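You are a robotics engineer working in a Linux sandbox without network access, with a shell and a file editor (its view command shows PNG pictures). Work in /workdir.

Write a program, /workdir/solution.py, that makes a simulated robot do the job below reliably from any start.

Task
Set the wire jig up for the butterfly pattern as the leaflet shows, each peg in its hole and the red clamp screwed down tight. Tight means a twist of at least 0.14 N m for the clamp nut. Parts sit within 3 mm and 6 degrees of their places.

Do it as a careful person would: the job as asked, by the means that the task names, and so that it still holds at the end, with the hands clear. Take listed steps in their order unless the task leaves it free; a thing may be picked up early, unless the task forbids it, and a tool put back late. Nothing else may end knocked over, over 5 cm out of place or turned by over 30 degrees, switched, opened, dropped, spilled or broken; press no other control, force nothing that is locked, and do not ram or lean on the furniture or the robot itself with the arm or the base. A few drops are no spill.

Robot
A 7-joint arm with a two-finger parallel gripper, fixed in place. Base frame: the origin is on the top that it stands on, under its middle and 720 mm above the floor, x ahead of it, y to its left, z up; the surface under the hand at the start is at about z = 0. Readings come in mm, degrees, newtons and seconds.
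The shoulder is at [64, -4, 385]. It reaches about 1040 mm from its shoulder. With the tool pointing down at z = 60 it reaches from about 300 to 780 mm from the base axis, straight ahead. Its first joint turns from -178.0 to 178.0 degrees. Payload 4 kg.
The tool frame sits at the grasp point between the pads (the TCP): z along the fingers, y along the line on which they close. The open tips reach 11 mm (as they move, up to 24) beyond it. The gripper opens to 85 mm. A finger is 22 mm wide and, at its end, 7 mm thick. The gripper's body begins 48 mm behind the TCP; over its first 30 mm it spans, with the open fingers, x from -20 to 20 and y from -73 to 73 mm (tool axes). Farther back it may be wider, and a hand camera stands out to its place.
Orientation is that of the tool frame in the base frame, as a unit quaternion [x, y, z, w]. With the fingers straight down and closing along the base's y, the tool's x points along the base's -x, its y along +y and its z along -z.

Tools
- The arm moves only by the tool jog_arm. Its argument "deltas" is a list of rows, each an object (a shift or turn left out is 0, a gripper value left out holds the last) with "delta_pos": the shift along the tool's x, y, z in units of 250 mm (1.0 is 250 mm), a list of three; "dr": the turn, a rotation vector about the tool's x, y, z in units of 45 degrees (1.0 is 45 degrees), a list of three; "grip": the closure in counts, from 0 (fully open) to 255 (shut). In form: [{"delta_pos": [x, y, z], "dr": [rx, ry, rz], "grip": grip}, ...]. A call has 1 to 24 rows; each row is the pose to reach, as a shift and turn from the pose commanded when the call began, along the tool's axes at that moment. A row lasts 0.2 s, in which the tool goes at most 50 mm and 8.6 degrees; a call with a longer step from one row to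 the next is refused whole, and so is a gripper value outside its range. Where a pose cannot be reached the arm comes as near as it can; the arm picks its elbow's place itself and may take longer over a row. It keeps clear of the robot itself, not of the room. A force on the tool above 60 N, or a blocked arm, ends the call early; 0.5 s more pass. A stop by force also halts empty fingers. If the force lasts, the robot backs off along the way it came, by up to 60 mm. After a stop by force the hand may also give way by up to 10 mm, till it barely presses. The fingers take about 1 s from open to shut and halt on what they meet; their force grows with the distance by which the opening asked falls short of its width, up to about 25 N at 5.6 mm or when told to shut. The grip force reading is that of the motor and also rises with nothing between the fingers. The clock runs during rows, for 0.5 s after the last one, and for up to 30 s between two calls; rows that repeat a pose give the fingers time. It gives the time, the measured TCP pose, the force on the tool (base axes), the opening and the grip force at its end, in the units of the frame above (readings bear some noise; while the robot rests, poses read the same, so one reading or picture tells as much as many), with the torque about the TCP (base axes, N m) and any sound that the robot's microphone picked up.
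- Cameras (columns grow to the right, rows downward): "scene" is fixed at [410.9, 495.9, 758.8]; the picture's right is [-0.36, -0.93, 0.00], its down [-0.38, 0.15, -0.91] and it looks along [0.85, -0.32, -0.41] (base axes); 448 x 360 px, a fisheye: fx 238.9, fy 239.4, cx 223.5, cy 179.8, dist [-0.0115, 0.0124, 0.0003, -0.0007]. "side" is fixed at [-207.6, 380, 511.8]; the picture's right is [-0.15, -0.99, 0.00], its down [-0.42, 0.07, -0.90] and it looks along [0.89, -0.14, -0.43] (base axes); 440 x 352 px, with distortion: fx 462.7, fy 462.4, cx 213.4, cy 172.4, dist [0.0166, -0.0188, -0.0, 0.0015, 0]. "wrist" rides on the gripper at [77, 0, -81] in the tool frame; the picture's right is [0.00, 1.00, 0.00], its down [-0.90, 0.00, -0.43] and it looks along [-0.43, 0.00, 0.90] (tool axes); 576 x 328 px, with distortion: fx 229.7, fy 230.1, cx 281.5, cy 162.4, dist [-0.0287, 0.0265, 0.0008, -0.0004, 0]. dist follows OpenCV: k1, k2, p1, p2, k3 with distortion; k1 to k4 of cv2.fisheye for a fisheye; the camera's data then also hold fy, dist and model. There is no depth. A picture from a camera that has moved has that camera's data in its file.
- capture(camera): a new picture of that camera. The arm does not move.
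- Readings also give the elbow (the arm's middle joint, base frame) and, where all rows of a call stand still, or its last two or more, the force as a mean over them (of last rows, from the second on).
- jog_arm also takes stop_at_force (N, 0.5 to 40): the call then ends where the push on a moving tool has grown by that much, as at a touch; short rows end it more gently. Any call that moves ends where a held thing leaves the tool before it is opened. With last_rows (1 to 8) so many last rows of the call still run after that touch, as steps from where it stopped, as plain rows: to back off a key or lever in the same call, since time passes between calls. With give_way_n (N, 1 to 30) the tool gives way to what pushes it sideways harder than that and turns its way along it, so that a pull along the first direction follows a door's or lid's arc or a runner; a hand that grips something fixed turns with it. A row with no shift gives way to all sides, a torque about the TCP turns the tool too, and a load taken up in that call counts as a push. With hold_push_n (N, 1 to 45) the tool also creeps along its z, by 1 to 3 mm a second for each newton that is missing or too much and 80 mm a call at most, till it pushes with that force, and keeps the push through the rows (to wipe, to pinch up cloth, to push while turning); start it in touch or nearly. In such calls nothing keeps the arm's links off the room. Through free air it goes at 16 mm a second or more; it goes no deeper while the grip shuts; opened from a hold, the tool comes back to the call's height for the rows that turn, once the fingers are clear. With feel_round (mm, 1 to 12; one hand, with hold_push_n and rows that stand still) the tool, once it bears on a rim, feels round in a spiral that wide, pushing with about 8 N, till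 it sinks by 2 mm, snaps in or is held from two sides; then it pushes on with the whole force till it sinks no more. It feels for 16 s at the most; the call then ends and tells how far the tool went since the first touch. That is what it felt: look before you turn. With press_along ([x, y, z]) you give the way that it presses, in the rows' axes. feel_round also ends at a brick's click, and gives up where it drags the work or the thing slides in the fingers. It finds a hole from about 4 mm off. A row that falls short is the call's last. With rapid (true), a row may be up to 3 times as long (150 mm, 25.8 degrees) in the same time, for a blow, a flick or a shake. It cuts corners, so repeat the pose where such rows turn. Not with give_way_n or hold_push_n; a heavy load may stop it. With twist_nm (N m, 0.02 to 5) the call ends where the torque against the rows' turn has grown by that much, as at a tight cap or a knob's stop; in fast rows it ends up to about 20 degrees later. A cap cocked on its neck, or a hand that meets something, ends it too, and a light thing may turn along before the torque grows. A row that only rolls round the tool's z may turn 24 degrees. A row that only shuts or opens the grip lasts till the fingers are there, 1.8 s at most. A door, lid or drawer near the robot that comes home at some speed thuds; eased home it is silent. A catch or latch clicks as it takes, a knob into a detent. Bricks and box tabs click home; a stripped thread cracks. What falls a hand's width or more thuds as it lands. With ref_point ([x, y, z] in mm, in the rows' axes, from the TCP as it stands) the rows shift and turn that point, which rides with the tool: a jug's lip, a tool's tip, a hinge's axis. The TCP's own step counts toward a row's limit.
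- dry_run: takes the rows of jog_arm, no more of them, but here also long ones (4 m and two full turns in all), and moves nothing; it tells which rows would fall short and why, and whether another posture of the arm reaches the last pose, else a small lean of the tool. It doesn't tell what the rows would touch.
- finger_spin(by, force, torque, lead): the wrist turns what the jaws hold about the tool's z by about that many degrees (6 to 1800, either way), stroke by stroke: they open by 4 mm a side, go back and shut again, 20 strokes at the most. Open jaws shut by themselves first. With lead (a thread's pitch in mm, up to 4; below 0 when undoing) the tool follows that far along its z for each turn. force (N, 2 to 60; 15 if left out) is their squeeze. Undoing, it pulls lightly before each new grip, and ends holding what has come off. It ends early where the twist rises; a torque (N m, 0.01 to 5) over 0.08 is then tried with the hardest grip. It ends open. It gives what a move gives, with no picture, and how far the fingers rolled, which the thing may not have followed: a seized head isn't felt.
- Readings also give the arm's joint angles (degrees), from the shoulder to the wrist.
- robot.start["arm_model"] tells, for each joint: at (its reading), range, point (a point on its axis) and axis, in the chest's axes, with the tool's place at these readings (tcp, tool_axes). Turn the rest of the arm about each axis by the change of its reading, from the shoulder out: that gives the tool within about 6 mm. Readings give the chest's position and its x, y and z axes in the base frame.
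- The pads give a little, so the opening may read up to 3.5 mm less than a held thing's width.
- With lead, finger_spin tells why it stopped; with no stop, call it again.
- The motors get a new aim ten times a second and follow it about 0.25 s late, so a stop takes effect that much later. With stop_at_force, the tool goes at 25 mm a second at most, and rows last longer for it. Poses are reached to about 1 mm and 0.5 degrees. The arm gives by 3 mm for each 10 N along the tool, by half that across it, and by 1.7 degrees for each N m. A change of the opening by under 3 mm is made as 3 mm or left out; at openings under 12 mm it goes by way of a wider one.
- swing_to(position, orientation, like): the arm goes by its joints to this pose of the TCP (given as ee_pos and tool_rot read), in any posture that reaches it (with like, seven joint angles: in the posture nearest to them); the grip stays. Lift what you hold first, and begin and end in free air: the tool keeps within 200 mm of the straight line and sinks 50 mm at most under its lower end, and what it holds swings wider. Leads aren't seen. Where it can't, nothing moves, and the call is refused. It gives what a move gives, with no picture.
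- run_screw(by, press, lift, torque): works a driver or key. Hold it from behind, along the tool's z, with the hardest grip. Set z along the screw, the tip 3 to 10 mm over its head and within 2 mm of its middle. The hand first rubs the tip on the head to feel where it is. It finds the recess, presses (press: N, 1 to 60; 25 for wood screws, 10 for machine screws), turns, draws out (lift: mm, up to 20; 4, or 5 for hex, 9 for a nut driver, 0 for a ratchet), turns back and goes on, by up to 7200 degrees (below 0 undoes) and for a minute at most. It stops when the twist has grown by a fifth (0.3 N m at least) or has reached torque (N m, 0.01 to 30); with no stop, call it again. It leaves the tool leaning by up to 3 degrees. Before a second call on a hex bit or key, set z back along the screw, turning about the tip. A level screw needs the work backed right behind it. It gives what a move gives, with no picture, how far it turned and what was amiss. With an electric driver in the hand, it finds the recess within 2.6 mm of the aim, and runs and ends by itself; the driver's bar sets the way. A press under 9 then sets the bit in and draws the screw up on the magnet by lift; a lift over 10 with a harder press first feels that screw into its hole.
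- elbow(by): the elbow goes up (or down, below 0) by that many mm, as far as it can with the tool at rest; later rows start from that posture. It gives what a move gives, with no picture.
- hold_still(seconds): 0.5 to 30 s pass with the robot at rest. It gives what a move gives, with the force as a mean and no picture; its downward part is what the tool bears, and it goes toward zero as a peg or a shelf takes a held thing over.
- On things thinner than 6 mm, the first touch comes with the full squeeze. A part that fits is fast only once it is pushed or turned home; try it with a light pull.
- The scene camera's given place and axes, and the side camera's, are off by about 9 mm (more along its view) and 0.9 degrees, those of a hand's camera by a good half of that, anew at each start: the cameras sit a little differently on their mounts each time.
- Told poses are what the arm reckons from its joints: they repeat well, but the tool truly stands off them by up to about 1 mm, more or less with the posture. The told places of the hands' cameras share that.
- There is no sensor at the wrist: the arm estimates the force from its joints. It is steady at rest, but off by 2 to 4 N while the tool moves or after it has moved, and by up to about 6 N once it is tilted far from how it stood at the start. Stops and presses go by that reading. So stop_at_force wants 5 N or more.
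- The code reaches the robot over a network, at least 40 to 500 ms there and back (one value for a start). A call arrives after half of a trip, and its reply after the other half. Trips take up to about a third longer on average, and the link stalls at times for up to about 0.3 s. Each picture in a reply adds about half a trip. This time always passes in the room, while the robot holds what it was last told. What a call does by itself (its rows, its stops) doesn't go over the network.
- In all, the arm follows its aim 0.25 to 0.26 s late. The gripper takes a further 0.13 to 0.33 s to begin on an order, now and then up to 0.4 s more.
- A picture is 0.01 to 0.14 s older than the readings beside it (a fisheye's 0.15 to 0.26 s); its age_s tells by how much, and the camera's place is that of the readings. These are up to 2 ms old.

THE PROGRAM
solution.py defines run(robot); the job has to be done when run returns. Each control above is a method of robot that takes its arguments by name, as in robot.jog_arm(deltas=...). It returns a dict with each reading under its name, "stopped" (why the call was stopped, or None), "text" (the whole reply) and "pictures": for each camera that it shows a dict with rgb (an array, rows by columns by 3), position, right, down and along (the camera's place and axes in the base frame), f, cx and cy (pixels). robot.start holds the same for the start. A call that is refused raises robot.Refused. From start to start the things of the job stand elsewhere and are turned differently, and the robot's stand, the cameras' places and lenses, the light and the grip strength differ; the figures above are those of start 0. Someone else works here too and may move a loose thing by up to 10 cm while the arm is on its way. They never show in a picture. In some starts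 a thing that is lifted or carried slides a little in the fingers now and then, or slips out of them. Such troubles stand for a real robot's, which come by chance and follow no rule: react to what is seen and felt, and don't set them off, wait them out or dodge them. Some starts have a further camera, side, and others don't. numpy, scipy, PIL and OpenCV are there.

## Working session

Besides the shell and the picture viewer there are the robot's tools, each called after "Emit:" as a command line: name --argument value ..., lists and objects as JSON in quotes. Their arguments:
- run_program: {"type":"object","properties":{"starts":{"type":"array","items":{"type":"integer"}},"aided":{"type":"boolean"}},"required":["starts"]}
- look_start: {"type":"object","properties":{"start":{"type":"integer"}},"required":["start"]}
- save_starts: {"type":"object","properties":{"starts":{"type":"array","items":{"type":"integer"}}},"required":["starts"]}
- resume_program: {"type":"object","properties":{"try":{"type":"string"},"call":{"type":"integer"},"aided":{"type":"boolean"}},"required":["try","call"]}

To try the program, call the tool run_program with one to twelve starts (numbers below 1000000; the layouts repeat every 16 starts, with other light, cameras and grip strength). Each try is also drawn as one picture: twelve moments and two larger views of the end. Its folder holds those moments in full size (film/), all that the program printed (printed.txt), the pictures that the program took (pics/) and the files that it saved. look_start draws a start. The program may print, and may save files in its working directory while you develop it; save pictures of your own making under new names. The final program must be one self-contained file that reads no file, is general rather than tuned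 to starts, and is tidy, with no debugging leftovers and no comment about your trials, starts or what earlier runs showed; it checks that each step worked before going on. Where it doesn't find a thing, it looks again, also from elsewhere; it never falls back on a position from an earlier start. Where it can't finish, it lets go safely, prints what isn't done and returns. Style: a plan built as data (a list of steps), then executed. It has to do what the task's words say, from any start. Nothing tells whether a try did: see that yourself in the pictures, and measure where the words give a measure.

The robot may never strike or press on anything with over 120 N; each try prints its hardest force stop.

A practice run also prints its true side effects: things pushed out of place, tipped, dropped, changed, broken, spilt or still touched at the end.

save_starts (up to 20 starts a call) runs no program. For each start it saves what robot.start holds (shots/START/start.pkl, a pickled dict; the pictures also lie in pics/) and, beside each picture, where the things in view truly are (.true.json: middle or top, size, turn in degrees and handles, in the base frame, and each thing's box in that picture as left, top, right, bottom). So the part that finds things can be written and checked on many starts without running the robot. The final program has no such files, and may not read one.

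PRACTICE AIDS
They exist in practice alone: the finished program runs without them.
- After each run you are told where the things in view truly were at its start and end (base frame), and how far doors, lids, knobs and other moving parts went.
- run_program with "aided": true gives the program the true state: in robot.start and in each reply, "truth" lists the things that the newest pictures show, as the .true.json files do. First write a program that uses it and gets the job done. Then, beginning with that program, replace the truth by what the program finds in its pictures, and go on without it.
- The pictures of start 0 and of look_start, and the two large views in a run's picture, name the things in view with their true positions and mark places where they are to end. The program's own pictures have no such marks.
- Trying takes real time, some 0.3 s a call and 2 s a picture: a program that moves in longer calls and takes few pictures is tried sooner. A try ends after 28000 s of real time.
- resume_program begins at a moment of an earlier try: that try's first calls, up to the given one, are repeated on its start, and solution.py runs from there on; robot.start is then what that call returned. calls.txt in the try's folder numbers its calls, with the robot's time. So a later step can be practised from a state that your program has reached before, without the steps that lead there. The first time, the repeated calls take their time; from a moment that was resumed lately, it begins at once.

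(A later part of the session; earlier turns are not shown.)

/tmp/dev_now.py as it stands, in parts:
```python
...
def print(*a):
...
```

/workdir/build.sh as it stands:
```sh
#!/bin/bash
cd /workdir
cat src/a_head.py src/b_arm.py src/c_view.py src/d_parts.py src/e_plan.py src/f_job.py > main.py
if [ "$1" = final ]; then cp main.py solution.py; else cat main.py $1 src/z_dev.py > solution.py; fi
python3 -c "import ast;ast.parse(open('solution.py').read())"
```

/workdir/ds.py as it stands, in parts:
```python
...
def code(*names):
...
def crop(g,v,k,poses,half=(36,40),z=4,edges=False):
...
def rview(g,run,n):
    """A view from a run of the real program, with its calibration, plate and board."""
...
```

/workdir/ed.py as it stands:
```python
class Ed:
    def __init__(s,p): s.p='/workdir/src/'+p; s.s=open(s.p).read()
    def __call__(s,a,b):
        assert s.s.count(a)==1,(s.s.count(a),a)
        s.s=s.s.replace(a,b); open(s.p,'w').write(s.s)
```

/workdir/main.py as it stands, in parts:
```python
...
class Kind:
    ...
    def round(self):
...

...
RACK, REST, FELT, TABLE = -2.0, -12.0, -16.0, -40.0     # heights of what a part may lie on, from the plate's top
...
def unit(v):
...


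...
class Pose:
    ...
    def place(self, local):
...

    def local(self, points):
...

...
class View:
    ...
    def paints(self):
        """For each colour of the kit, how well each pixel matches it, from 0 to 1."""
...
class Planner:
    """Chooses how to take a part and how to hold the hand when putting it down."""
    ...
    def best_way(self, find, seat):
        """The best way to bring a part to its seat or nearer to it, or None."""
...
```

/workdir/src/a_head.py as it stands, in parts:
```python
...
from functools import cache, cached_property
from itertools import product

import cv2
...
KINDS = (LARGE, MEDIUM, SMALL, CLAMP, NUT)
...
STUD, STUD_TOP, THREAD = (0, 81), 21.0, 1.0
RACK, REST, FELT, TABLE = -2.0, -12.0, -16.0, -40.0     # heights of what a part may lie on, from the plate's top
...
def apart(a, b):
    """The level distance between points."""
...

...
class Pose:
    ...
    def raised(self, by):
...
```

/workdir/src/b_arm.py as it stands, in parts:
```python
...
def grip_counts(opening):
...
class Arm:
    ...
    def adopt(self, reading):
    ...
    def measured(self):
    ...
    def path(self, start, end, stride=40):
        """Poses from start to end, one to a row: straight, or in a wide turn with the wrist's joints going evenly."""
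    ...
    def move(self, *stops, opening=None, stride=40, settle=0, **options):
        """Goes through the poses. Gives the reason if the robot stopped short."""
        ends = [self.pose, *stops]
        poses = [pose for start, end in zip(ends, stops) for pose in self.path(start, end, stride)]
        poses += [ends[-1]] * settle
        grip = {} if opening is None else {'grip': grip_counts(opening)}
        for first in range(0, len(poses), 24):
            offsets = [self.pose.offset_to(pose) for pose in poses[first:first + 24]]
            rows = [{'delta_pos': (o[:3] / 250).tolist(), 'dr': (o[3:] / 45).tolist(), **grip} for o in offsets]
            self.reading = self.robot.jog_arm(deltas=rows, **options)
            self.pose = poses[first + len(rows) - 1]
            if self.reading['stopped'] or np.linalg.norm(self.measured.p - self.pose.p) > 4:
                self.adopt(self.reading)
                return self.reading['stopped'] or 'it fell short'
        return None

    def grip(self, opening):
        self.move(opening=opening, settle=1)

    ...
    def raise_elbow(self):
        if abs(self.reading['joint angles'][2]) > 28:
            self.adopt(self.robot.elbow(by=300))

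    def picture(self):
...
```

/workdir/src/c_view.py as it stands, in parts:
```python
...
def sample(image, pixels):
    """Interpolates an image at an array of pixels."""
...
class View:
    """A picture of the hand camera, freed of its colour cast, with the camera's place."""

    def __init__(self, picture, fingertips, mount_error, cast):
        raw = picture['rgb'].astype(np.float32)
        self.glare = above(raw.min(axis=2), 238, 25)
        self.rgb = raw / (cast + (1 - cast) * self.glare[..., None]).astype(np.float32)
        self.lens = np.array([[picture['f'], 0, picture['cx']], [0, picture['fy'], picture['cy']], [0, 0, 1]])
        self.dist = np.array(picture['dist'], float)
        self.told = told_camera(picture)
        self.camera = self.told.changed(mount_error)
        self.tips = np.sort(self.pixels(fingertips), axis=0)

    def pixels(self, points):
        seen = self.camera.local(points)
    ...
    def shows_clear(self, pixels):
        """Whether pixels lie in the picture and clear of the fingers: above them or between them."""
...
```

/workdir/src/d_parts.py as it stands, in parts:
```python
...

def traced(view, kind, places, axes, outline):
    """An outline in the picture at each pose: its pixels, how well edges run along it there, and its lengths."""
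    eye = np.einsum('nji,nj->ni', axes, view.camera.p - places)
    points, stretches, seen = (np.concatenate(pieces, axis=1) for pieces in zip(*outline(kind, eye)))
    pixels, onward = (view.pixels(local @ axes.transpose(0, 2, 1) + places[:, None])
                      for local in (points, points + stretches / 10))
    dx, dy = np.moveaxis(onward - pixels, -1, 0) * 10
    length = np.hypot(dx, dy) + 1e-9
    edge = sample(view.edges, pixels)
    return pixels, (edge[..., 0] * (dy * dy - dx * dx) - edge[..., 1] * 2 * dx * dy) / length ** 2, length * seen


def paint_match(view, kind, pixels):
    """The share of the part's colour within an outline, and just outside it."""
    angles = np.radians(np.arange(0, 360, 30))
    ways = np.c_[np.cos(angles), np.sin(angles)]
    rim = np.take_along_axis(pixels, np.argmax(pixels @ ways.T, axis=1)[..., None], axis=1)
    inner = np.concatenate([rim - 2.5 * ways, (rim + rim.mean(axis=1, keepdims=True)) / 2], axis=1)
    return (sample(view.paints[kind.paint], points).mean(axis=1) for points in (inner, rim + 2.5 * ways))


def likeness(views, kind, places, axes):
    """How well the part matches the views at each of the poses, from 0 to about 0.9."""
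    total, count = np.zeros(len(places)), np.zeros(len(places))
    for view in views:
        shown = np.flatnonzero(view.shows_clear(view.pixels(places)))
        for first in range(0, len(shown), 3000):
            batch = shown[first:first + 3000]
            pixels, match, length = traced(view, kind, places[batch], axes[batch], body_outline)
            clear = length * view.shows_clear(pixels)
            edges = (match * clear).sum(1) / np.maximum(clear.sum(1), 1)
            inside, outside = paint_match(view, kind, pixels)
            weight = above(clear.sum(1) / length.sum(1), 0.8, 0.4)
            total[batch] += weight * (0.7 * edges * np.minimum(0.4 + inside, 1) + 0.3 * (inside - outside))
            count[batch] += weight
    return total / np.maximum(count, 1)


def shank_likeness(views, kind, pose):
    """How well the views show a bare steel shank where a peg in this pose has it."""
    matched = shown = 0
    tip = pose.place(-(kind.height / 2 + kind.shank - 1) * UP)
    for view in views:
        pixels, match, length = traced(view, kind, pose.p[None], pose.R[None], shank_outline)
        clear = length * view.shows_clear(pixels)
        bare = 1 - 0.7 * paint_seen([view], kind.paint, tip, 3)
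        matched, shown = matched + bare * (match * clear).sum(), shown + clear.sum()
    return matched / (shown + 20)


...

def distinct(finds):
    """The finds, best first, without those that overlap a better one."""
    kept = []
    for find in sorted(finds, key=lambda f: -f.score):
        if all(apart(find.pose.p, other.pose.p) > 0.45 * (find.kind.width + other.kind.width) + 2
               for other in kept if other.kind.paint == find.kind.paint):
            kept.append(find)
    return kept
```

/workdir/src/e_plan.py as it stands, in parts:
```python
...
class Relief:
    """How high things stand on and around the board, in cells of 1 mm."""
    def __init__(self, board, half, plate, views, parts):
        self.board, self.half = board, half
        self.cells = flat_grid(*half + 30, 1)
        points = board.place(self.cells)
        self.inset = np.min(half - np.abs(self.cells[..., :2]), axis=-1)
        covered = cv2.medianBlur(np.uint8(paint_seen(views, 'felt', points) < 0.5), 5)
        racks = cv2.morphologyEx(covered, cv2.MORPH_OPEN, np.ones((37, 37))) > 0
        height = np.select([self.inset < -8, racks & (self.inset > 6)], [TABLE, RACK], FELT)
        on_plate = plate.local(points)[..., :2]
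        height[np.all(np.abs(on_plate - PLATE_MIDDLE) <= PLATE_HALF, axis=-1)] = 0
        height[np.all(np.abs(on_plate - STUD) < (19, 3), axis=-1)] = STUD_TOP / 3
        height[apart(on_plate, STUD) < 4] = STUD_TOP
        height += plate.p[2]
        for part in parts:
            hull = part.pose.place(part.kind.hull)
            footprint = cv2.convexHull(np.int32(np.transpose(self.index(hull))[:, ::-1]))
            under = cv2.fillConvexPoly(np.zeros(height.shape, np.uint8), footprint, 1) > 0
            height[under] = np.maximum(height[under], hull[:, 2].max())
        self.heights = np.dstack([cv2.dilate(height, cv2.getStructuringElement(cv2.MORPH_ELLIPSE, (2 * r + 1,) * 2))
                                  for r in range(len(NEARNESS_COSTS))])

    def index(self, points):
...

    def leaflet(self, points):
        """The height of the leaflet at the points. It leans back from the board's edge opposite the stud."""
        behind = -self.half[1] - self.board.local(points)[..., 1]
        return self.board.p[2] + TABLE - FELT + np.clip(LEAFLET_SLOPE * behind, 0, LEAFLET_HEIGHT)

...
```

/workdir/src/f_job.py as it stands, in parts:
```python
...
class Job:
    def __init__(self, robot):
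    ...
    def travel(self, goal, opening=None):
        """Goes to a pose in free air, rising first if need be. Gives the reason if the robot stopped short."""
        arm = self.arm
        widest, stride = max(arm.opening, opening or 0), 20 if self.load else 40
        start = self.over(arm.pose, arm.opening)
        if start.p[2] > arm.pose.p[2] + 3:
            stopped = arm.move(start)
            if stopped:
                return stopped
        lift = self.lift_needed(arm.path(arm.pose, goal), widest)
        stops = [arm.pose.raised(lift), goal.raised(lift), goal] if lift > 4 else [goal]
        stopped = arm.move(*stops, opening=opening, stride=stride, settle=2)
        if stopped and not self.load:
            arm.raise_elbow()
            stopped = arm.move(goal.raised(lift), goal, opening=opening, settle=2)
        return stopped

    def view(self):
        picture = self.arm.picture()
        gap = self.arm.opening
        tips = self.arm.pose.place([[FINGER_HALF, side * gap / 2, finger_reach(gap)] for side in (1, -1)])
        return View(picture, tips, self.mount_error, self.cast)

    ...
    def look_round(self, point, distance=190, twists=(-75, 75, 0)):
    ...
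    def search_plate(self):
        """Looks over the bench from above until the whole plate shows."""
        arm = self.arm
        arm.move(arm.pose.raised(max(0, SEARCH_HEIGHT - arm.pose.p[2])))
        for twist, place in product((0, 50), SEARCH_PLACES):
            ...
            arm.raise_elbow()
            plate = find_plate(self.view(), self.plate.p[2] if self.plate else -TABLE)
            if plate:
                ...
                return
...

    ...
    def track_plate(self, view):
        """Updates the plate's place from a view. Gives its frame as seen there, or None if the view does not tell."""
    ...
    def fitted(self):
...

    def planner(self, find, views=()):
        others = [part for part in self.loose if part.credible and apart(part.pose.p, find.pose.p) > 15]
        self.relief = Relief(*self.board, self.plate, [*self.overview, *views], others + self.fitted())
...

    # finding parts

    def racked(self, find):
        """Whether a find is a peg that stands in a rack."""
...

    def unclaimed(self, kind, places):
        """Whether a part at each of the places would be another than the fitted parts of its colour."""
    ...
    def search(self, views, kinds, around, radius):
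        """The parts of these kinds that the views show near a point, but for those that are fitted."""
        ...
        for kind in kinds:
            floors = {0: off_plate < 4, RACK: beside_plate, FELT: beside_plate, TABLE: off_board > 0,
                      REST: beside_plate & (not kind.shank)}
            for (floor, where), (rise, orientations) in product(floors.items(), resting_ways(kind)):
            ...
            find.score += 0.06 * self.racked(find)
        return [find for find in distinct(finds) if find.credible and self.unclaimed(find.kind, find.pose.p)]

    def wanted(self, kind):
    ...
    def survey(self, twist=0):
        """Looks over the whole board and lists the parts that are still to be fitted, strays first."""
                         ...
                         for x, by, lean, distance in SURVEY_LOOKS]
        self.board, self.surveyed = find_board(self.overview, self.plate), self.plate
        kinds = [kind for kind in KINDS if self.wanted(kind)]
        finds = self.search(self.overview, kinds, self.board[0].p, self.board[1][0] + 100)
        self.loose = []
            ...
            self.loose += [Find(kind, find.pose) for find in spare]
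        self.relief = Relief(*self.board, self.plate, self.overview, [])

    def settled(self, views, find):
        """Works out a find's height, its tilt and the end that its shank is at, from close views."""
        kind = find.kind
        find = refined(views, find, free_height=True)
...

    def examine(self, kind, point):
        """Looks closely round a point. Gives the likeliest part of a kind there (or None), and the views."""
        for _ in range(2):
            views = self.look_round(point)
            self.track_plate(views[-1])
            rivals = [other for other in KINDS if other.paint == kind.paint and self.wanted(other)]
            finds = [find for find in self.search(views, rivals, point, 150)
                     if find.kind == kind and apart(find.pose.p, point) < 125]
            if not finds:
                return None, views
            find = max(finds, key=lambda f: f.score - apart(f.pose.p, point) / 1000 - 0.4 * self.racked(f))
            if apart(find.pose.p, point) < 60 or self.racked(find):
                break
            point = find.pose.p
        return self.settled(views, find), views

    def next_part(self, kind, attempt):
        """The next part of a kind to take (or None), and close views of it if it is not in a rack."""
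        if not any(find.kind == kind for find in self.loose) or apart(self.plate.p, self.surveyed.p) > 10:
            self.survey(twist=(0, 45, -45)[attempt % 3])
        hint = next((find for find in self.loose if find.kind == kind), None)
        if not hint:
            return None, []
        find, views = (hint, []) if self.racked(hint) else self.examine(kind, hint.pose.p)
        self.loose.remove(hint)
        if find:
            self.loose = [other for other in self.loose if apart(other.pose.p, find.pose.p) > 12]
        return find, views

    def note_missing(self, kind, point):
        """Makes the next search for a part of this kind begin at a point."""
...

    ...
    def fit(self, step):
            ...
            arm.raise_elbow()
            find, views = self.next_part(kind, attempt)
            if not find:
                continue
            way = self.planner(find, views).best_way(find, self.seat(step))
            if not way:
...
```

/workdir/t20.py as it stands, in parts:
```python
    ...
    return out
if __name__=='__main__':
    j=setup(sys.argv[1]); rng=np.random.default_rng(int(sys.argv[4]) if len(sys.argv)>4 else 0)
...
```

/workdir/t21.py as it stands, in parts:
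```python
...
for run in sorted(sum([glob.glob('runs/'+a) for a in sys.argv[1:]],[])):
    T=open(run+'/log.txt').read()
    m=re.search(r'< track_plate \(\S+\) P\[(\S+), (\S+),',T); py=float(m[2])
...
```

```bash
cd /workdir && mkdir -p old/v6 && cp src/* old/v6/ && python3 - <<'EOF'
from ed import Ed
e=Ed('a_head.py')
e("from itertools import product\n","from itertools import product, takewhile\n")
e=Ed('b_arm.py')
a=e.s.index('        """Goes through the poses. Gives'); b=e.s.index("    def grip(self, opening):")
e(e.s[a:b],'''        """Goes through the poses, keeping the elbow up in wide turns. Gives the reason if the robot stopped short."""
        ends = [self.pose, *stops]
        poses = [pose for start, end in zip(ends, stops) for pose in self.path(start, end, stride)]
        poses += [ends[-1]] * settle
        grip = {} if opening is None else {'grip': grip_counts(opening)}
        while poses:
            offsets = list(takewhile(lambda o: np.linalg.norm(o[3:]) < 50, map(self.pose.offset_to, poses[:24])))
            if np.linalg.norm(offsets[-1][3:]) > 20:
                self.raise_elbow()
            rows = [{'delta_pos': (o[:3] / 250).tolist(), 'dr': (o[3:] / 45).tolist(), **grip} for o in offsets]
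            self.reading = self.robot.jog_arm(deltas=rows, **options)
            self.pose, *poses = poses[len(rows) - 1:]
            if self.reading['stopped'] or np.linalg.norm(self.measured.p - self.pose.p) > 4:
                self.adopt(self.reading)
                return self.reading['stopped'] or 'it fell short'
        return None

''')
e('''        if abs(self.reading['joint angles'][2]) > 28:
            self.adopt(self.robot.elbow(by=300))
''','''        """Left to itself, the elbow sinks sideways as the hand turns, and might meet the wall."""
        if abs(self.reading['joint angles'][2]) > 16:
            self.reading = self.robot.elbow(by=300)
''')
e=Ed('c_view.py')
e("def __init__(self, picture, fingertips, mount_error, cast):","def __init__(self, picture, fingertips, mount_error, cast, relief=None):")
e("        self.tips = np.sort(self.pixels(fingertips), axis=0)\n","        self.tips = np.sort(self.pixels(fingertips), axis=0)\n        self.relief = relief\n")
e=Ed('d_parts.py')
a=e.s.index('def traced('); b=e.s.index("def paint_match")
e(e.s[a:b],'''def traced(view, kind, places, axes, outline):
    """An outline at each pose: its pixels, how well edges run along it there, its lengths, and those in sight."""
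    eye = np.einsum('nji,nj->ni', axes, view.camera.p - places)
    points, stretches, seen = (np.concatenate(pieces, axis=1) for pieces in zip(*outline(kind, eye)))
    points, onward = (local @ axes.transpose(0, 2, 1) + places[:, None] for local in (points, points + stretches / 10))
    pixels = view.pixels(points)
    dx, dy = np.moveaxis(view.pixels(onward) - pixels, -1, 0) * 10
    length = np.hypot(dx, dy) + 1e-9
    edge = sample(view.edges, pixels)
    match = (edge[..., 0] * (dy * dy - dx * dx) - edge[..., 1] * 2 * dx * dy) / length ** 2
    in_sight = seen & view.shows_clear(pixels) & ~view.relief.hides(points, view.camera.p)
    return pixels, match, length * seen, length * in_sight


''')
e('''            pixels, match, length = traced(view, kind, places[batch], axes[batch], body_outline)
            clear = length * view.shows_clear(pixels)
''','''            pixels, match, length, clear = traced(view, kind, places[batch], axes[batch], body_outline)
''')
e('''        pixels, match, length = traced(view, kind, pose.p[None], pose.R[None], shank_outline)
        clear = length * view.shows_clear(pixels)
''','''        _, match, _, clear = traced(view, kind, pose.p[None], pose.R[None], shank_outline)
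''')
e=Ed('e_plan.py')
e('''        height[np.all(np.abs(on_plate - STUD) < (19, 3), axis=-1)]''','''        self.raised = cv2.erode(np.uint8(height >= RACK), np.ones((3, 3))) > 0
        height[np.all(np.abs(on_plate - STUD) < (19, 3), axis=-1)]''')
e('''    def leaflet(self, points):''','''    def hides(self, points, eye):
        """Whether the plate or a rack stands between points near the felt and an eye."""
        depth = self.board.p[2] + RACK - FELT - 1 - points[..., 2]
        hidden = depth > 3
        rays = eye - points[hidden]
        hidden[hidden] = self.raised[self.index(points[hidden] + rays * depth[hidden][:, None] / rays[:, 2:])]
        return hidden

    def leaflet(self, points):''')
e=Ed('f_job.py')
e("return View(picture, tips, self.mount_error, self.cast)","return View(picture, tips, self.mount_error, self.cast, self.relief)")
e('''            arm.raise_elbow()
            plate = find_plate''','''            plate = find_plate''')
e('''            arm.raise_elbow()
            find, views''','''            find, views''')
e('''        self.relief = Relief(*self.board, self.plate, self.overview, [])
''','')
e('''        kinds = [kind for kind in KINDS if self.wanted(kind)]
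''','''        self.relief = Relief(*self.board, self.plate, self.overview, [])
        for view in self.overview:
            view.relief = self.relief
        kinds = [kind for kind in KINDS if self.wanted(kind)]
''')
a=e.s.index('    def examine('); b=e.s.index("    def note_missing")
e(e.s[a:b],'''    def examine(self, kind, point):
        """Looks closely round a point. Gives the likeliest part of a kind there (or None), and the views."""
        for _ in range(2):
            views = self.look_round(point)
            self.track_plate(views[-1])
            rivals = [other for other in KINDS if other.paint == kind.paint and self.wanted(other)]
            finds = self.search(views, rivals, point, 150)
            find = max((find for find in finds if find.kind == kind and apart(find.pose.p, point) < 125), default=None,
                       key=lambda f: f.score - apart(f.pose.p, point) / 1000 - 0.4 * self.racked(f))
            if not find:
                return None, views
            if apart(find.pose.p, point) < 60 or self.racked(find):
                break
            point = find.pose.p
        self.loose = [other for other in self.loose if all(apart(other.pose.p, f.pose.p) > 10 for f in finds)]
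        self.loose += [other for other in finds if other is not find]
        return self.settled(views, find), views

    def next_part(self, kind, attempt):
        """The next part of a kind to take (or None), and close views of it if it is not in a rack."""
        if not any(find.kind == kind for find in self.loose) or apart(self.plate.p, self.surveyed.p) > 10:
            self.survey(twist=(0, 45, -45)[attempt % 3])
        hint = next((find for find in self.loose if find.kind == kind), None)
        if not hint:
            return None, []
        self.loose.remove(hint)
        return (hint, []) if self.racked(hint) else self.examine(kind, hint.pose.p)

''')
e("apart(part.pose.p, find.pose.p) > 15]","apart(part.pose.p, find.pose.p) > 10]")
EOF
./build.sh; sed -n '/def planner/,/return Planner/p' src/f_job.py
```

```text
    def planner(self, find, views=()):
        others = [part for part in self.loose if part.credible and apart(part.pose.p, find.pose.p) > 10]
        self.relief = Relief(*self.board, self.plate, [*self.overview, *views], others + self.fitted())
        return Planner(self.arm, self.relief, self.failed)
```

```bash
cd /workdir && python3 - <<'EOF'
from ed import Ed
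e=Ed('f_job.py')
a=e.s.index('    def planner('); b=e.s.index("    # finding parts")
e(e.s[a:b],'')
a=e.s.index('    def examine('); b=e.s.index("    def note_missing")
e(e.s[a:b],'''    def examine(self, kind, point):
        """Looks closely round a point. Gives the likeliest part of a kind there (or None), the others, and the views."""
        for _ in range(2):
            views = self.look_round(point)
            self.track_plate(views[-1])
            rivals = [other for other in KINDS if other.paint == kind.paint and self.wanted(other)]
            finds = self.search(views, rivals, point, 150)
            find = max((find for find in finds if find.kind == kind and apart(find.pose.p, point) < 125), default=None,
                       key=lambda f: f.score - apart(f.pose.p, point) / 1000 - 0.4 * self.racked(f))
            if not find or apart(find.pose.p, point) < 60 or self.racked(find):
                break
            point = find.pose.p
        return find and self.settled(views, find), [other for other in finds if other is not find], views

    def next_part(self, kind, attempt):
        """The next part of a kind to take, or None. Brings the relief round it up to date."""
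        if not any(find.kind == kind for find in self.loose) or apart(self.plate.p, self.surveyed.p) > 10:
            self.survey(twist=(0, 45, -45)[attempt % 3])
        hint = next((find for find in self.loose if find.kind == kind), None)
        if not hint:
            return None
        self.loose.remove(hint)
        find, others, views = (hint, [], []) if self.racked(hint) else self.examine(kind, hint.pose.p)
        if find:
            self.loose = [other for other in self.loose if apart(other.pose.p, find.pose.p) > 10]
            others += [part for part in self.loose if part.credible] + self.fitted()
            self.relief = Relief(*self.board, self.plate, self.overview + views, others)
        return find

''')
e('''            find, views = self.next_part(kind, attempt)
''','''            find = self.next_part(kind, attempt)
''')
e("self.planner(find, views).best_way(","Planner(arm, self.relief, self.failed).best_way(")
EOF
./build.sh; cat > t14.py <<'EOF'
# replays every examine / survey of the given runs offline and compares with the truth
from ds import *; import time
g=code(); K={k.name:k for k in g['KINDS']}
def job_at(v,done=None):
    j=g['Job'].__new__(g['Job']); j.plate=v.plate; j.board=v.board; j.done=[g['PLAN'][i] for i in v.d['done']]; j.loose=[]; j.failed=[]; j.load=None; j.relief=None; return j
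def truth(views,k,p):
    T=[t for v in views for t in v.truth if k.name.split()[-1] in t['name'] and k.name.split()[0] in t['name'] and ('nut' in t['name'])==('nut' in k.name)]
    return min(T,key=lambda t:np.linalg.norm(np.subtract(t['centre'],p)),default=None)
class NoRelief:
    def hides(s,p,e): return np.zeros(p.shape[:-1],bool)
if __name__=='__main__':
  for tag in sys.argv[1:]:
    for run in sorted(glob.glob('runs/'+tag)):
        L=open(run+'/log.txt').read().split('\n'); nsurvey=0; last=None
        for i,l in enumerate(L):
            m=re.search(r'> search .*?\[(V.*?)\] \[(.*?)\] (\[.*?\]) (\S+)',l)
            if not m: continue
            views=[rview(g,run,int(x.strip()[1:])) for x in m[1].split(',')]; j=job_at(views[-1]); pt=np.array(eval(m[3])); kinds=[K[x.strip()] for x in m[2].split(',')]
            if m[4]!='150':
                j.board=g['find_board'](views,j.plate); over=views
            key=(len(j.done),m[4]!='150')
            nsurvey=nsurvey+1 if key==last else 0; last=key
            if nsurvey>2: continue
            rel=g['Relief'](*j.board,j.plate,over,[])
            out=[]
            for r in (NoRelief(),rel):
                for v in views: v.relief=r
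                t0=time.time(); fs=j.search(views,kinds,pt,float(m[4])); dt=time.time()-t0; s=[]
                for f in fs:
                    t=truth(views,f.kind,f.pose.p); d=g['apart'](t['centre'],f.pose.p) if t else 99
                    if d>8 or not (j.racked(f) or f.score>0.6): s.append(f"{'GHOST ' if d>8 else ''}{f.kind.name[:7]}{np.round(j.plate.local(f.pose.p)).astype(int).tolist()}{f.score:.2f}")
                out.append(f'{len(fs)} '+' '.join(s))
            if len(out[0])>3 or len(out[1])>3 or out[0]!=out[1]: print(run[5:],m[1][:4],'S' if m[4]!='150' else 'E',f'{dt:.1f}s',out[0],' => ',out[1],flush=True)
EOF
(python3 t14.py 022_start18 022_start17 > /tmp/o1.txt 2>&1 & python3 t14.py 022_start19 022_start16 > /tmp/o2.txt 2>&1; wait); cat /tmp/o1.txt /tmp/o2.txt | cut -c1-330
```

```text
022_start18 V59, E 3.4s 2 large p[-47, -20, 14]0.32 GHOST large p[45, -157, 12]0.31  =>  2 large p[-47, -20, 14]0.32 GHOST large p[45, -157, 12]0.31
022_start18 V70, E 4.5s 2 large p[-49, -19, 14]0.29 GHOST large p[65, -153, 12]0.27  =>  2 large p[-49, -19, 14]0.29 GHOST large p[65, -153, 12]0.27
022_start18 V300 E 1.9s 3 small p[168, 81, 4]0.48  =>  3 small p[168, 81, 4]0.48
022_start18 V316 E 1.1s 2 small p[255, -112, -10]0.57  =>  2 small p[255, -112, -10]0.57
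022_start18 V365 E 0.8s 1 small p[254, -109, -10]0.57  =>  1 small p[254, -109, -10]0.57
022_start18 V415 E 2.5s 5 GHOST small p[-181, -77, 20]0.44 small p[-108, 82, -10]0.44  =>  5 GHOST small p[-181, -77, 20]0.44 small p[-108, 82, -10]0.44
022_start18 V425 E 2.2s 3 GHOST small p[32, 20, 22]0.48  =>  4 small p[-104, 83, -10]0.55 GHOST small p[32, 20, 22]0.48
022_start18 V448 S 6.3s 3   =>  4 small p[-105, 82, -10]0.44
022_start18 V483 S 6.0s 2   =>  3 small p[-105, 82, -10]0.44
022_start18 V511 S 5.8s 2   =>  3 small p[-105, 82, -10]0.41
022_start18 V718 E 1.0s 1 clamp n[19, 52, 11]0.51  =>  1 clamp n[19, 52, 11]0.51
022_start18 V734 E 1.0s 1 clamp n[237, -98, -5]0.57  =>  1 clamp n[237, -98, -5]0.57
022_start18 V797 E 0.4s 1 GHOST small p[65, 16, 22]0.54  =>  1 GHOST small p[65, 16, 22]0.54
022_start18 V833 S 1.0s 0   =>  1 small p[-105, 82, -10]0.46
022_start17 V22, S 29.9s 13 GHOST large p[-210, 105, -2]0.29  =>  12 
022_start17 V45, E 5.6s 2 large p[80, -40, 10]0.47 GHOST large p[94, 73, 14]0.30  =>  2 large p[80, -40, 10]0.47 GHOST large p[94, 73, 14]0.30
022_start17 V79, E 2.0s 2 GHOST large p[148, 74, 12]0.29  =>  2 GHOST large p[148, 74, 12]0.29
022_start17 V111 E 4.6s 2 GHOST large p[-243, 81, 8]0.29  =>  2 GHOST large p[-243, 81, 8]0.29
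022_start17 V124 E 4.2s 2 GHOST large p[-9, -154, 8]0.28  =>  2 GHOST large p[-9, -154, 8]0.28
022_start17 V272 E 1.5s 3 small p[186, 101, 4]0.44  =>  3 small p[186, 101, 4]0.44
022_start17 V348 E 0.5s 4 GHOST small p[-188, 115, -6]0.71 GHOST small p[-158, 81, 20]0.56 small p[3, -45, 6]0.51  =>  3 GHOST small p[-158, 81, 20]0.56 small p[3, -45, 6]0.51
022_start17 V387 S 5.5s 5 small p[255, -113, -10]0.56  =>  5 small p[255, -113, -10]0.56
022_start17 V400 E 0.5s 1 small p[255, -112, -10]0.57  =>  1 small p[255, -112, -10]0.57
022_start17 V418 E 0.5s 1 small p[254, -114, -10]0.55  =>  1 small p[254, -114, -10]0.55
022_start17 V509 E 0.5s 1 clamp n[-201, -52, -10]0.58  =>  1 
022_start19 V44, E 3.6s 2 GHOST large p[126, -152, 12]0.32  =>  2 GHOST large p[126, -152, 12]0.32
022_start19 V60, E 1.4s 2 GHOST large p[141, 75, 12]0.28  =>  2 GHOST large p[141, 75, 12]0.28
022_start19 V91, E 2.2s 2 large p[-194, 1, 12]0.58 GHOST large p[-183, -152, 12]0.28  =>  2 large p[-194, 1, 12]0.58 GHOST large p[-183, -152, 12]0.28
022_start19 V175 E 0.3s 2 GHOST medium [49, 36, 22]0.46  =>  2 GHOST medium [49, 36, 22]0.46
022_start19 V305 E 0.2s 1 small p[64, -5, 10]0.42  =>  1 small p[64, -5, 10]0.42
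022_start19 V321 E 0.8s 2 small p[260, -104, -10]0.54 small p[250, -114, -10]0.48  =>  2 small p[260, -104, -10]0.54 small p[250, -114, -10]0.48
022_start19 V331 E 0.9s 2 small p[261, -106, -10]0.54 small p[251, -116, -10]0.47  =>  2 small p[261, -106, -10]0.54 small p[251, -116, -10]0.47
022_start19 V649 E 1.5s 4 small p[-56, 17, 6]0.59 GHOST small p[-213, 87, 20]0.57  =>  4 small p[-56, 17, 6]0.59 GHOST small p[-213, 87, 20]0.57
022_start19 V668 E 1.0s 2 small p[254, -111, -10]0.58 small p[241, -60, -10]0.50  =>  2 small p[254, -111, -10]0.58 small p[241, -60, -10]0.50
022_start19 V711 E 1.0s 2 GHOST small p[-54, 9, 6]0.42  =>  2 GHOST small p[-54, 9, 6]0.42
022_start19 V728 E 1.0s 1 clamp n[-67, 133, -10]0.44  =>  1 clamp n[-67, 133, -10]0.44
022_start19 V734 E 1.1s 2 GHOST small p[-73, 18, 22]0.44  =>  2 GHOST small p[-73, 18, 22]0.44
022_start19 V790 E 0.3s 1 GHOST small p[-68, 16, 22]0.49  =>  1 GHOST small p[-68, 16, 22]0.49
022_start19 V798 S 1.8s 2 small p[241, -61, -10]0.45  =>  2 small p[241, -61, -10]0.46
022_start19 V811 E 0.3s 1 small p[241, -60, -10]0.55  =>  1 small p[241, -60, -10]0.55
022_start19 V845 E 0.2s 1 GHOST small p[-95, 22, -6]0.75  =>  0 
022_start16 V44, E 3.8s 2 GHOST large p[142, -157, 12]0.34 GHOST large p[13, -150, 12]0.31  =>  2 GHOST large p[142, -157, 12]0.34 GHOST large p[13, -150, 12]0.31
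022_start16 V308 E 0.6s 3 GHOST medium [-261, 62, -7]0.44  =>  2 
022_start16 V325 E 0.4s 3 GHOST medium [13, 16, 22]0.51 GHOST medium [50, 33, 22]0.51  =>  3 GHOST medium [13, 16, 22]0.51 GHOST medium [50, 33, 22]0.51
022_start16 V372 E 1.4s 3 small p[218, 72, 4]0.58  =>  3 small p[218, 72, 4]0.58
022_start16 V479 E 0.9s 2 small p[-88, 50, 6]0.46  =>  2 small p[-88, 50, 6]0.46
022_start16 V578 E 0.5s 1 clamp n[-261, -26, -5]0.52  =>  1 clamp n[-261, -26, -5]0.55
022_start16 V696 S 16.3s 0   =>  1 GHOST large p[-160, 103, -2]0.31
```

```bash
cd /workdir && python3 - <<'EOF'
from ed import Ed
e=Ed('d_parts.py')
a=e.s.index('def distinct(')
e(e.s[a:],'''def distinct(views, finds, known):
    """The finds, best first, without those that overlap a better one or a known part, in space or in every view."""
    kept = []
    for find in sorted(finds, key=lambda f: -f.score):
        rays = [unit(view.camera.p - find.pose.p) for view in views if view.shows_clear(view.pixels(find.pose.p))]
        rivals = [(other.pose.p - find.pose.p, (other.kind.width + find.kind.width) / 2)
                  for other in kept + known if other.kind.paint == find.kind.paint]
        own_room = all(apart(offset, 0) > 0.9 * width for offset, width in rivals)
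        own_sight = any(all(np.linalg.norm(np.cross(offset, ray)) > 0.6 * width for offset, width in rivals) for ray in rays)
        if own_room and own_sight:
            kept.append(find)
    return kept


''')
e=Ed('f_job.py')
e('''            floors = {0: off_plate < 4, RACK: beside_plate, FELT: beside_plate, TABLE: off_board > 0,
                      REST: beside_plate & (not kind.shank)}''','''            floors = {0: off_plate < 4, RACK: beside_plate & (off_board < -10), REST: beside_plate & (not kind.shank),
                      FELT: beside_plate, TABLE: off_board > 0}''')
e("return [find for find in distinct(finds) if find.credible and self.unclaimed(find.kind, find.pose.p)]","return distinct(views, [find for find in finds if find.credible], self.fitted())")
s=open('t14.py').read().replace("for r in (NoRelief(),rel):","for r in (rel,):").replace("if len(out[0])>3 or len(out[1])>3 or out[0]!=out[1]:","if len(out[0])>3 or m[4]!='150':").replace(",' => ',out[1]","")
open('t14.py','w').write(s)
EOF
./build.sh; (python3 t14.py 022_start18 022_start17 '019*' > /tmp/o1.txt 2>&1 & python3 t14.py 022_start19 022_start16 '018*' > /tmp/o2.txt 2>&1; wait); cat /tmp/o1.txt /tmp/o2.txt | cut -c1-200
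```

```text
022_start18 V20, S 36.1s 13 
022_start18 V59, E 3.5s 1 large p[-47, -20, 14]0.32
022_start18 V70, E 4.5s 1 large p[-49, -19, 14]0.29
022_start18 V300 E 2.0s 3 small p[168, 81, 4]0.48
022_start18 V316 E 1.2s 2 small p[255, -112, -10]0.57
022_start18 V365 E 0.9s 1 small p[254, -109, -10]0.57
022_start18 V415 E 2.5s 5 GHOST small p[-181, -77, 20]0.44 small p[-108, 82, -10]0.44
022_start18 V425 E 2.4s 3 small p[-104, 83, -10]0.55
022_start18 V448 S 6.7s 4 small p[-105, 82, -10]0.44
022_start18 V483 S 6.6s 3 small p[-105, 82, -10]0.44
022_start18 V497 S 8.0s 2 
022_start18 V511 S 5.8s 3 small p[-105, 82, -10]0.41
022_start18 V718 E 1.0s 1 clamp n[19, 52, 11]0.51
022_start18 V734 E 1.1s 1 clamp n[237, -98, -5]0.57
022_start18 V805 S 1.1s 0 
022_start18 V819 S 1.1s 0 
022_start18 V833 S 1.3s 1 small p[-105, 82, -10]0.46
022_start17 V22, S 30.7s 12 
022_start17 V45, E 5.5s 2 large p[80, -40, 10]0.47 GHOST large p[94, 73, 14]0.30
022_start17 V79, E 1.9s 2 GHOST large p[148, 74, 12]0.29
022_start17 V111 E 4.4s 2 GHOST large p[-243, 81, 8]0.29
022_start17 V272 E 1.5s 3 small p[186, 101, 4]0.44
022_start17 V348 E 0.5s 2 small p[3, -45, 6]0.51
022_start17 V387 S 5.7s 5 small p[255, -113, -10]0.56
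022_start17 V400 E 0.6s 1 small p[255, -112, -10]0.57
022_start17 V418 E 0.5s 1 small p[254, -114, -10]0.55
019_start10 V21, S 30.4s 14 
019_start10 V321 E 0.9s 2 GHOST clamp n[-187, -88, 4]0.48
019_start11 V20, S 30.8s 13 
019_start11 V194 E 1.6s 4 GHOST small p[-212, -46, 20]0.40
019_start11 V259 E 1.5s 3 small p[120, 112, -10]0.53
019_start11 V275 E 1.4s 3 small p[118, 113, -10]0.56
019_start11 V360 S 6.9s 3 
019_start11 V404 E 3.0s 1 clamp[128, -31, -7]0.57
019_start12 V21, S 25.9s 13 
019_start12 V176 E 0.9s 4 small p[79, -17, 6]0.57
019_start12 V192 E 1.5s 4 small p[117, 116, -10]0.57
019_start12 V293 S 5.3s 2 
019_start12 V307 S 6.9s 3 
019_start12 V368 E 2.1s 1 clamp[110, -1, 3]0.43
019_start14 V21, S 26.3s 14 
019_start14 V305 E 0.8s 2 clamp n[-197, -90, -5]0.51
022_start19 V21, S 31.0s 13 
022_start19 V60, E 1.4s 2 GHOST large p[141, 75, 12]0.28
022_start19 V91, E 2.3s 1 large p[-194, 1, 12]0.58
022_start19 V305 E 0.3s 1 small p[64, -5, 10]0.42
022_start19 V321 E 1.0s 2 small p[260, -104, -10]0.54 small p[250, -114, -10]0.48
022_start19 V331 E 1.0s 2 small p[261, -106, -10]0.54 small p[251, -116, -10]0.47
022_start19 V649 E 1.7s 3 small p[-56, 17, 6]0.59
022_start19 V668 E 1.1s 2 small p[254, -111, -10]0.58 small p[241, -60, -10]0.50
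022_start19 V711 E 1.0s 2 GHOST small p[-54, 9, 6]0.42
022_start19 V728 E 1.0s 1 clamp n[-67, 133, -10]0.44
022_start19 V734 E 1.0s 2 GHOST small p[-73, 18, 22]0.44
022_start19 V798 S 1.7s 2 small p[241, -61, -10]0.46
022_start19 V811 E 0.3s 1 small p[241, -60, -10]0.55
022_start16 V21, S 25.1s 13 
022_start16 V67, S 24.7s 12 
022_start16 V81, S 27.4s 12 
022_start16 V95, S 24.1s 11 
022_start16 V372 E 1.4s 3 small p[218, 72, 4]0.58
022_start16 V479 E 0.9s 2 small p[-88, 50, 6]0.46
022_start16 V578 E 0.6s 1 clamp n[-261, -26, -5]0.55
022_start16 V668 S 16.8s 0 
022_start16 V682 S 15.4s 0 
022_start16 V696 S 15.3s 1 GHOST large p[-160, 103, -2]0.31
018_start8 V20, S 22.6s 13 
018_start8 V44, E 4.5s 1 large p[60, -30, 10]0.47
018_start8 V243 E 1.0s 3 GHOST clamp n[-188, -88, 4]0.53
018_start8 V264 S 4.7s 3 
018_start8 V278 S 10.8s 3 
018_start8 V301 E 1.2s 2 GHOST small p[-193, -79, 6]0.43
018_start8 V318 E 0.8s 1 small p[120, 112, -10]0.57
018_start9 V20, S 22.4s 14 
018_start9 V203 E 0.9s 2 small p[143, 93, -10]0.50
018_start9 V219 E 1.2s 2 small p[145, 93, -10]0.60
018_start9 V317 S 5.8s 3 
018_start9 V340 E 1.1s 2 GHOST clamp n[-202, -78, 4]0.62
018_start9 V395 E 0.6s 2 GHOST clamp n[-67, 30, 11]0.62
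```

```bash
cd /workdir && cat > t23.py <<'EOF'
# scores of all racked parts in the first survey of each run
from t14 import *
for tag in sys.argv[1:]:
    for run in sorted(glob.glob('runs/'+tag)):
        L=open(run+'/log.txt').read().split('\n')
        ms=[m for m in (re.search(r'> search .*?\[(V.*?)\] \[(.*?)\] (\[.*?\]) (\S+)',l) for l in L) if m and m[4]!='150']
        m=ms[0]; views=[rview(g,run,int(x.strip()[1:])) for x in m[1].split(',')]; j=job_at(views[-1]); j.board=g['find_board'](views,j.plate)
        rel=g['Relief'](*j.board,j.plate,views,[])
        for v in views: v.relief=rel
        out=[]
        for k,ps in ((K['large peg'],[(171,-19),(-229,-19)]),(K['medium peg'],[(229,-19),(-171,-19),(171,39),(-229,39)]),(K['small peg'],[(229,39),(-171,39),(171,97),(-229,97),(229,97),(-171,97)]),(K['clamp'],[(200,-91)]),(K['clamp nut'],[(-200,-91)])):
            for p in ps:
                pose=g['Pose'](j.plate.place([*p,8 if k.shank else -12+k.height/2]),j.plate.R)
                f=g['spot_near'](views,k,pose,4)
                per=[g['likeness']([v],k,f.pose.p[None],f.pose.R[None])[0] for v in views]
                if f.score<(0.4 if k.paint=='white' else 0.5): out.append(f"\n    {k.name} {p} {f.score:.2f} {np.round(per,2)}")
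        print(run[5:],len(ms),'surveys',*out,flush=True)
EOF
python3 t23.py '017*' '018*' '019*' '021*' '022*'
```

```text
017_start3 4 surveys 
    small peg (229, 39) 0.44 [0.   0.   0.09 0.65 0.57 0.  ] 
    small peg (-171, 39) 0.43 [0.07 0.   0.   0.   0.72 0.48] 
    small peg (171, 97) 0.34 [0.   0.   0.29 0.06 0.67 0.  ] 
    small peg (-229, 97) 0.26 [0.37 0.   0.   0.   0.   0.15] 
    small peg (-171, 97) 0.31 [0.23 0.   0.   0.   0.   0.39]
017_start4 1 surveys 
    small peg (229, 39) 0.50 [0.   0.   0.1  0.73 0.66 0.  ] 
    small peg (171, 97) 0.41 [0.   0.   0.41 0.13 0.69 0.  ] 
    small peg (-171, 97) 0.35 [0.3 0.  0.  0.  0.  0.4]
017_start6 1 surveys 
    small peg (171, 97) 0.46 [0.   0.   0.54 0.14 0.71 0.  ] 
    small peg (-171, 97) 0.43 [0.36 0.   0.   0.   0.   0.5 ]
017_start7 1 surveys 
    small peg (229, 39) 0.48 [0.   0.   0.19 0.73 0.22 0.  ] 
    small peg (171, 97) 0.35 [0.   0.   0.37 0.27 0.12 0.  ] 
    small peg (229, 97) 0.49 [0.   0.   0.37 0.6  0.   0.  ] 
    small peg (-171, 97) 0.41 [0.33 0.   0.   0.   0.72 0.19]
018_start8 3 surveys 
    small peg (229, 39) 0.49 [0.   0.   0.1  0.72 0.64 0.  ] 
    small peg (171, 97) 0.40 [0.   0.   0.43 0.08 0.69 0.  ] 
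    small peg (-171, 97) 0.34 [0.34 0.   0.   0.   0.   0.33]
018_start9 2 surveys 
    small peg (-171, 39) 0.48 [0.08 0.03 0.   0.   0.71 0.66] 
    small peg (171, 97) 0.43 [0.   0.   0.43 0.14 0.73 0.  ] 
    small peg (-171, 97) 0.34 [0.34 0.   0.   0.   0.   0.35]
019_start10 1 surveys 
    small peg (229, 39) 0.50 [0.   0.   0.1  0.72 0.67 0.  ] 
    small peg (171, 97) 0.41 [0.   0.   0.42 0.12 0.69 0.  ] 
    small peg (-171, 97) 0.36 [0.37 0.   0.   0.   0.   0.34]
019_start11 2 surveys 
    small peg (229, 39) 0.47 [0.   0.   0.1  0.68 0.62 0.  ] 
    small peg (171, 97) 0.39 [0.   0.   0.38 0.1  0.7  0.  ] 
    small peg (-229, 97) 0.43 [0.43 0.   0.   0.   0.   0.44] 
    small peg (229, 97) 0.48 [0.   0.   0.39 0.58 0.   0.  ] 
    small peg (-171, 97) 0.33 [0.33 0.   0.   0.   0.   0.33]
019_start12 3 surveys 
    small peg (229, 39) 0.50 [0.   0.   0.11 0.72 0.66 0.  ] 
    small peg (171, 97) 0.40 [0.  0.  0.4 0.1 0.7 0. ] 
    small peg (-229, 97) 0.36 [0.43 0.   0.   0.   0.   0.28] 
    small peg (229, 97) 0.47 [0.   0.   0.38 0.57 0.   0.  ] 
    small peg (-171, 97) 0.32 [0.31 0.   0.   0.   0.   0.32]
019_start14 1 surveys 
    small peg (171, 97) 0.46 [0.   0.   0.47 0.19 0.72 0.  ] 
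    small peg (-171, 97) 0.41 [0.36 0.   0.   0.   0.   0.46]
021_start33 1 surveys 
    small peg (171, 97) 0.43 [0.   0.   0.42 0.15 0.7  0.  ] 
    small peg (-229, 97) 0.43 [0.72 0.   0.   0.   0.   0.13] 
    small peg (-171, 97) 0.35 [0.25 0.   0.   0.   0.   0.46]
021_start37 2 surveys 
    small peg (229, 39) 0.46 [0.   0.   0.09 0.67 0.64 0.  ] 
    small peg (-171, 39) 0.44 [0.09 0.12 0.   0.   0.69 0.59] 
    small peg (171, 97) 0.38 [0.   0.   0.35 0.1  0.68 0.  ] 
    small peg (-229, 97) 0.32 [0.43 0.   0.   0.   0.   0.21] 
    small peg (-171, 97) 0.37 [0.28 0.   0.   0.   0.   0.46]
022_start16 28 surveys 
    small peg (229, 39) 0.46 [0.   0.   0.09 0.65 0.65 0.  ] 
    small peg (171, 97) 0.41 [0.   0.   0.37 0.16 0.69 0.  ] 
    small peg (-229, 97) 0.48 [0.44 0.   0.   0.   0.   0.53] 
    small peg (-171, 97) 0.32 [0.32 0.   0.   0.   0.   0.31]
022_start17 2 surveys 
    small peg (171, 97) 0.43 [0.   0.   0.43 0.16 0.7  0.  ] 
    small peg (-229, 97) 0.32 [0.41 0.   0.   0.   0.   0.24] 
    small peg (-171, 97) 0.31 [0.27 0.   0.   0.   0.   0.35]
022_start18 29 surveys 
    small peg (229, 39) 0.50 [0.   0.   0.11 0.71 0.68 0.  ] 
    small peg (171, 97) 0.38 [0.   0.   0.36 0.13 0.66 0.  ] 
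    small peg (-229, 97) 0.27 [0.43 0.   0.   0.   0.   0.1 ] 
    small peg (-171, 97) 0.41 [0.21 0.   0.   0.   0.   0.61]
022_start19 2 surveys 
    small peg (229, 39) 0.50 [0.   0.   0.08 0.72 0.69 0.  ] 
    small peg (-171, 39) 0.48 [0.08 0.   0.   0.   0.76 0.62] 
    small peg (171, 97) 0.37 [0.   0.   0.37 0.07 0.68 0.  ] 
    small peg (-229, 97) 0.28 [0.36 0.   0.   0.   0.   0.21] 
    small peg (-171, 97) 0.45 [0.26 0.   0.   0.   0.   0.63]
```

```bash
cd /workdir && cat > t24.py <<'EOF'
from t14 import *
import cv2
from PIL import Image
rows=[]
for tag in sys.argv[1:]:
    run=R(tag); L=open(run+'/log.txt').read().split('\n')
    m=[m for m in (re.search(r'> search .*?\[(V.*?)\] \[(.*?)\] (\[.*?\]) (\S+)',l) for l in L) if m and m[4]!='150'][0]
    views=[rview(g,run,int(x.strip()[1:])) for x in m[1].split(',')]; j=job_at(views[-1]); k=K['small peg']; row=[]
    for v in views: v.relief=NoRelief()
    for p,vi in (((229,39),2),((171,97),2),((171,97),3),((-229,97),0),((-229,97),5),((-171,97),0),((-171,97),5),((-171,39),0)):
        pose=g['Pose'](j.plate.place([*p,8]),j.plate.R); v=views[vi]
        im=crop(g,v,k,[pose],half=(18,18),z=4); c=v.pixels(pose.p)
        pm=cv2.getRectSubPix(v.paints['brass'].astype('f4'),(37,37),(round(c[0]),round(c[1]))); pm=cv2.resize(np.uint8(pm*255),None,fx=4,fy=4)
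        cv2.putText(im,f"{g['likeness']([v],k,pose.p[None],pose.R[None])[0]:.2f} {c.round()}",(2,12),0,.38,(0,0,255))
        row.append(np.vstack([im,np.dstack([pm]*3)]))
    rows.append(np.hstack(row))
Image.fromarray(np.vstack(rows)).save('/tmp/a.png')
EOF
python3 t24.py 017_start3 022_start18 017_start7
```

```text
(no output)
```

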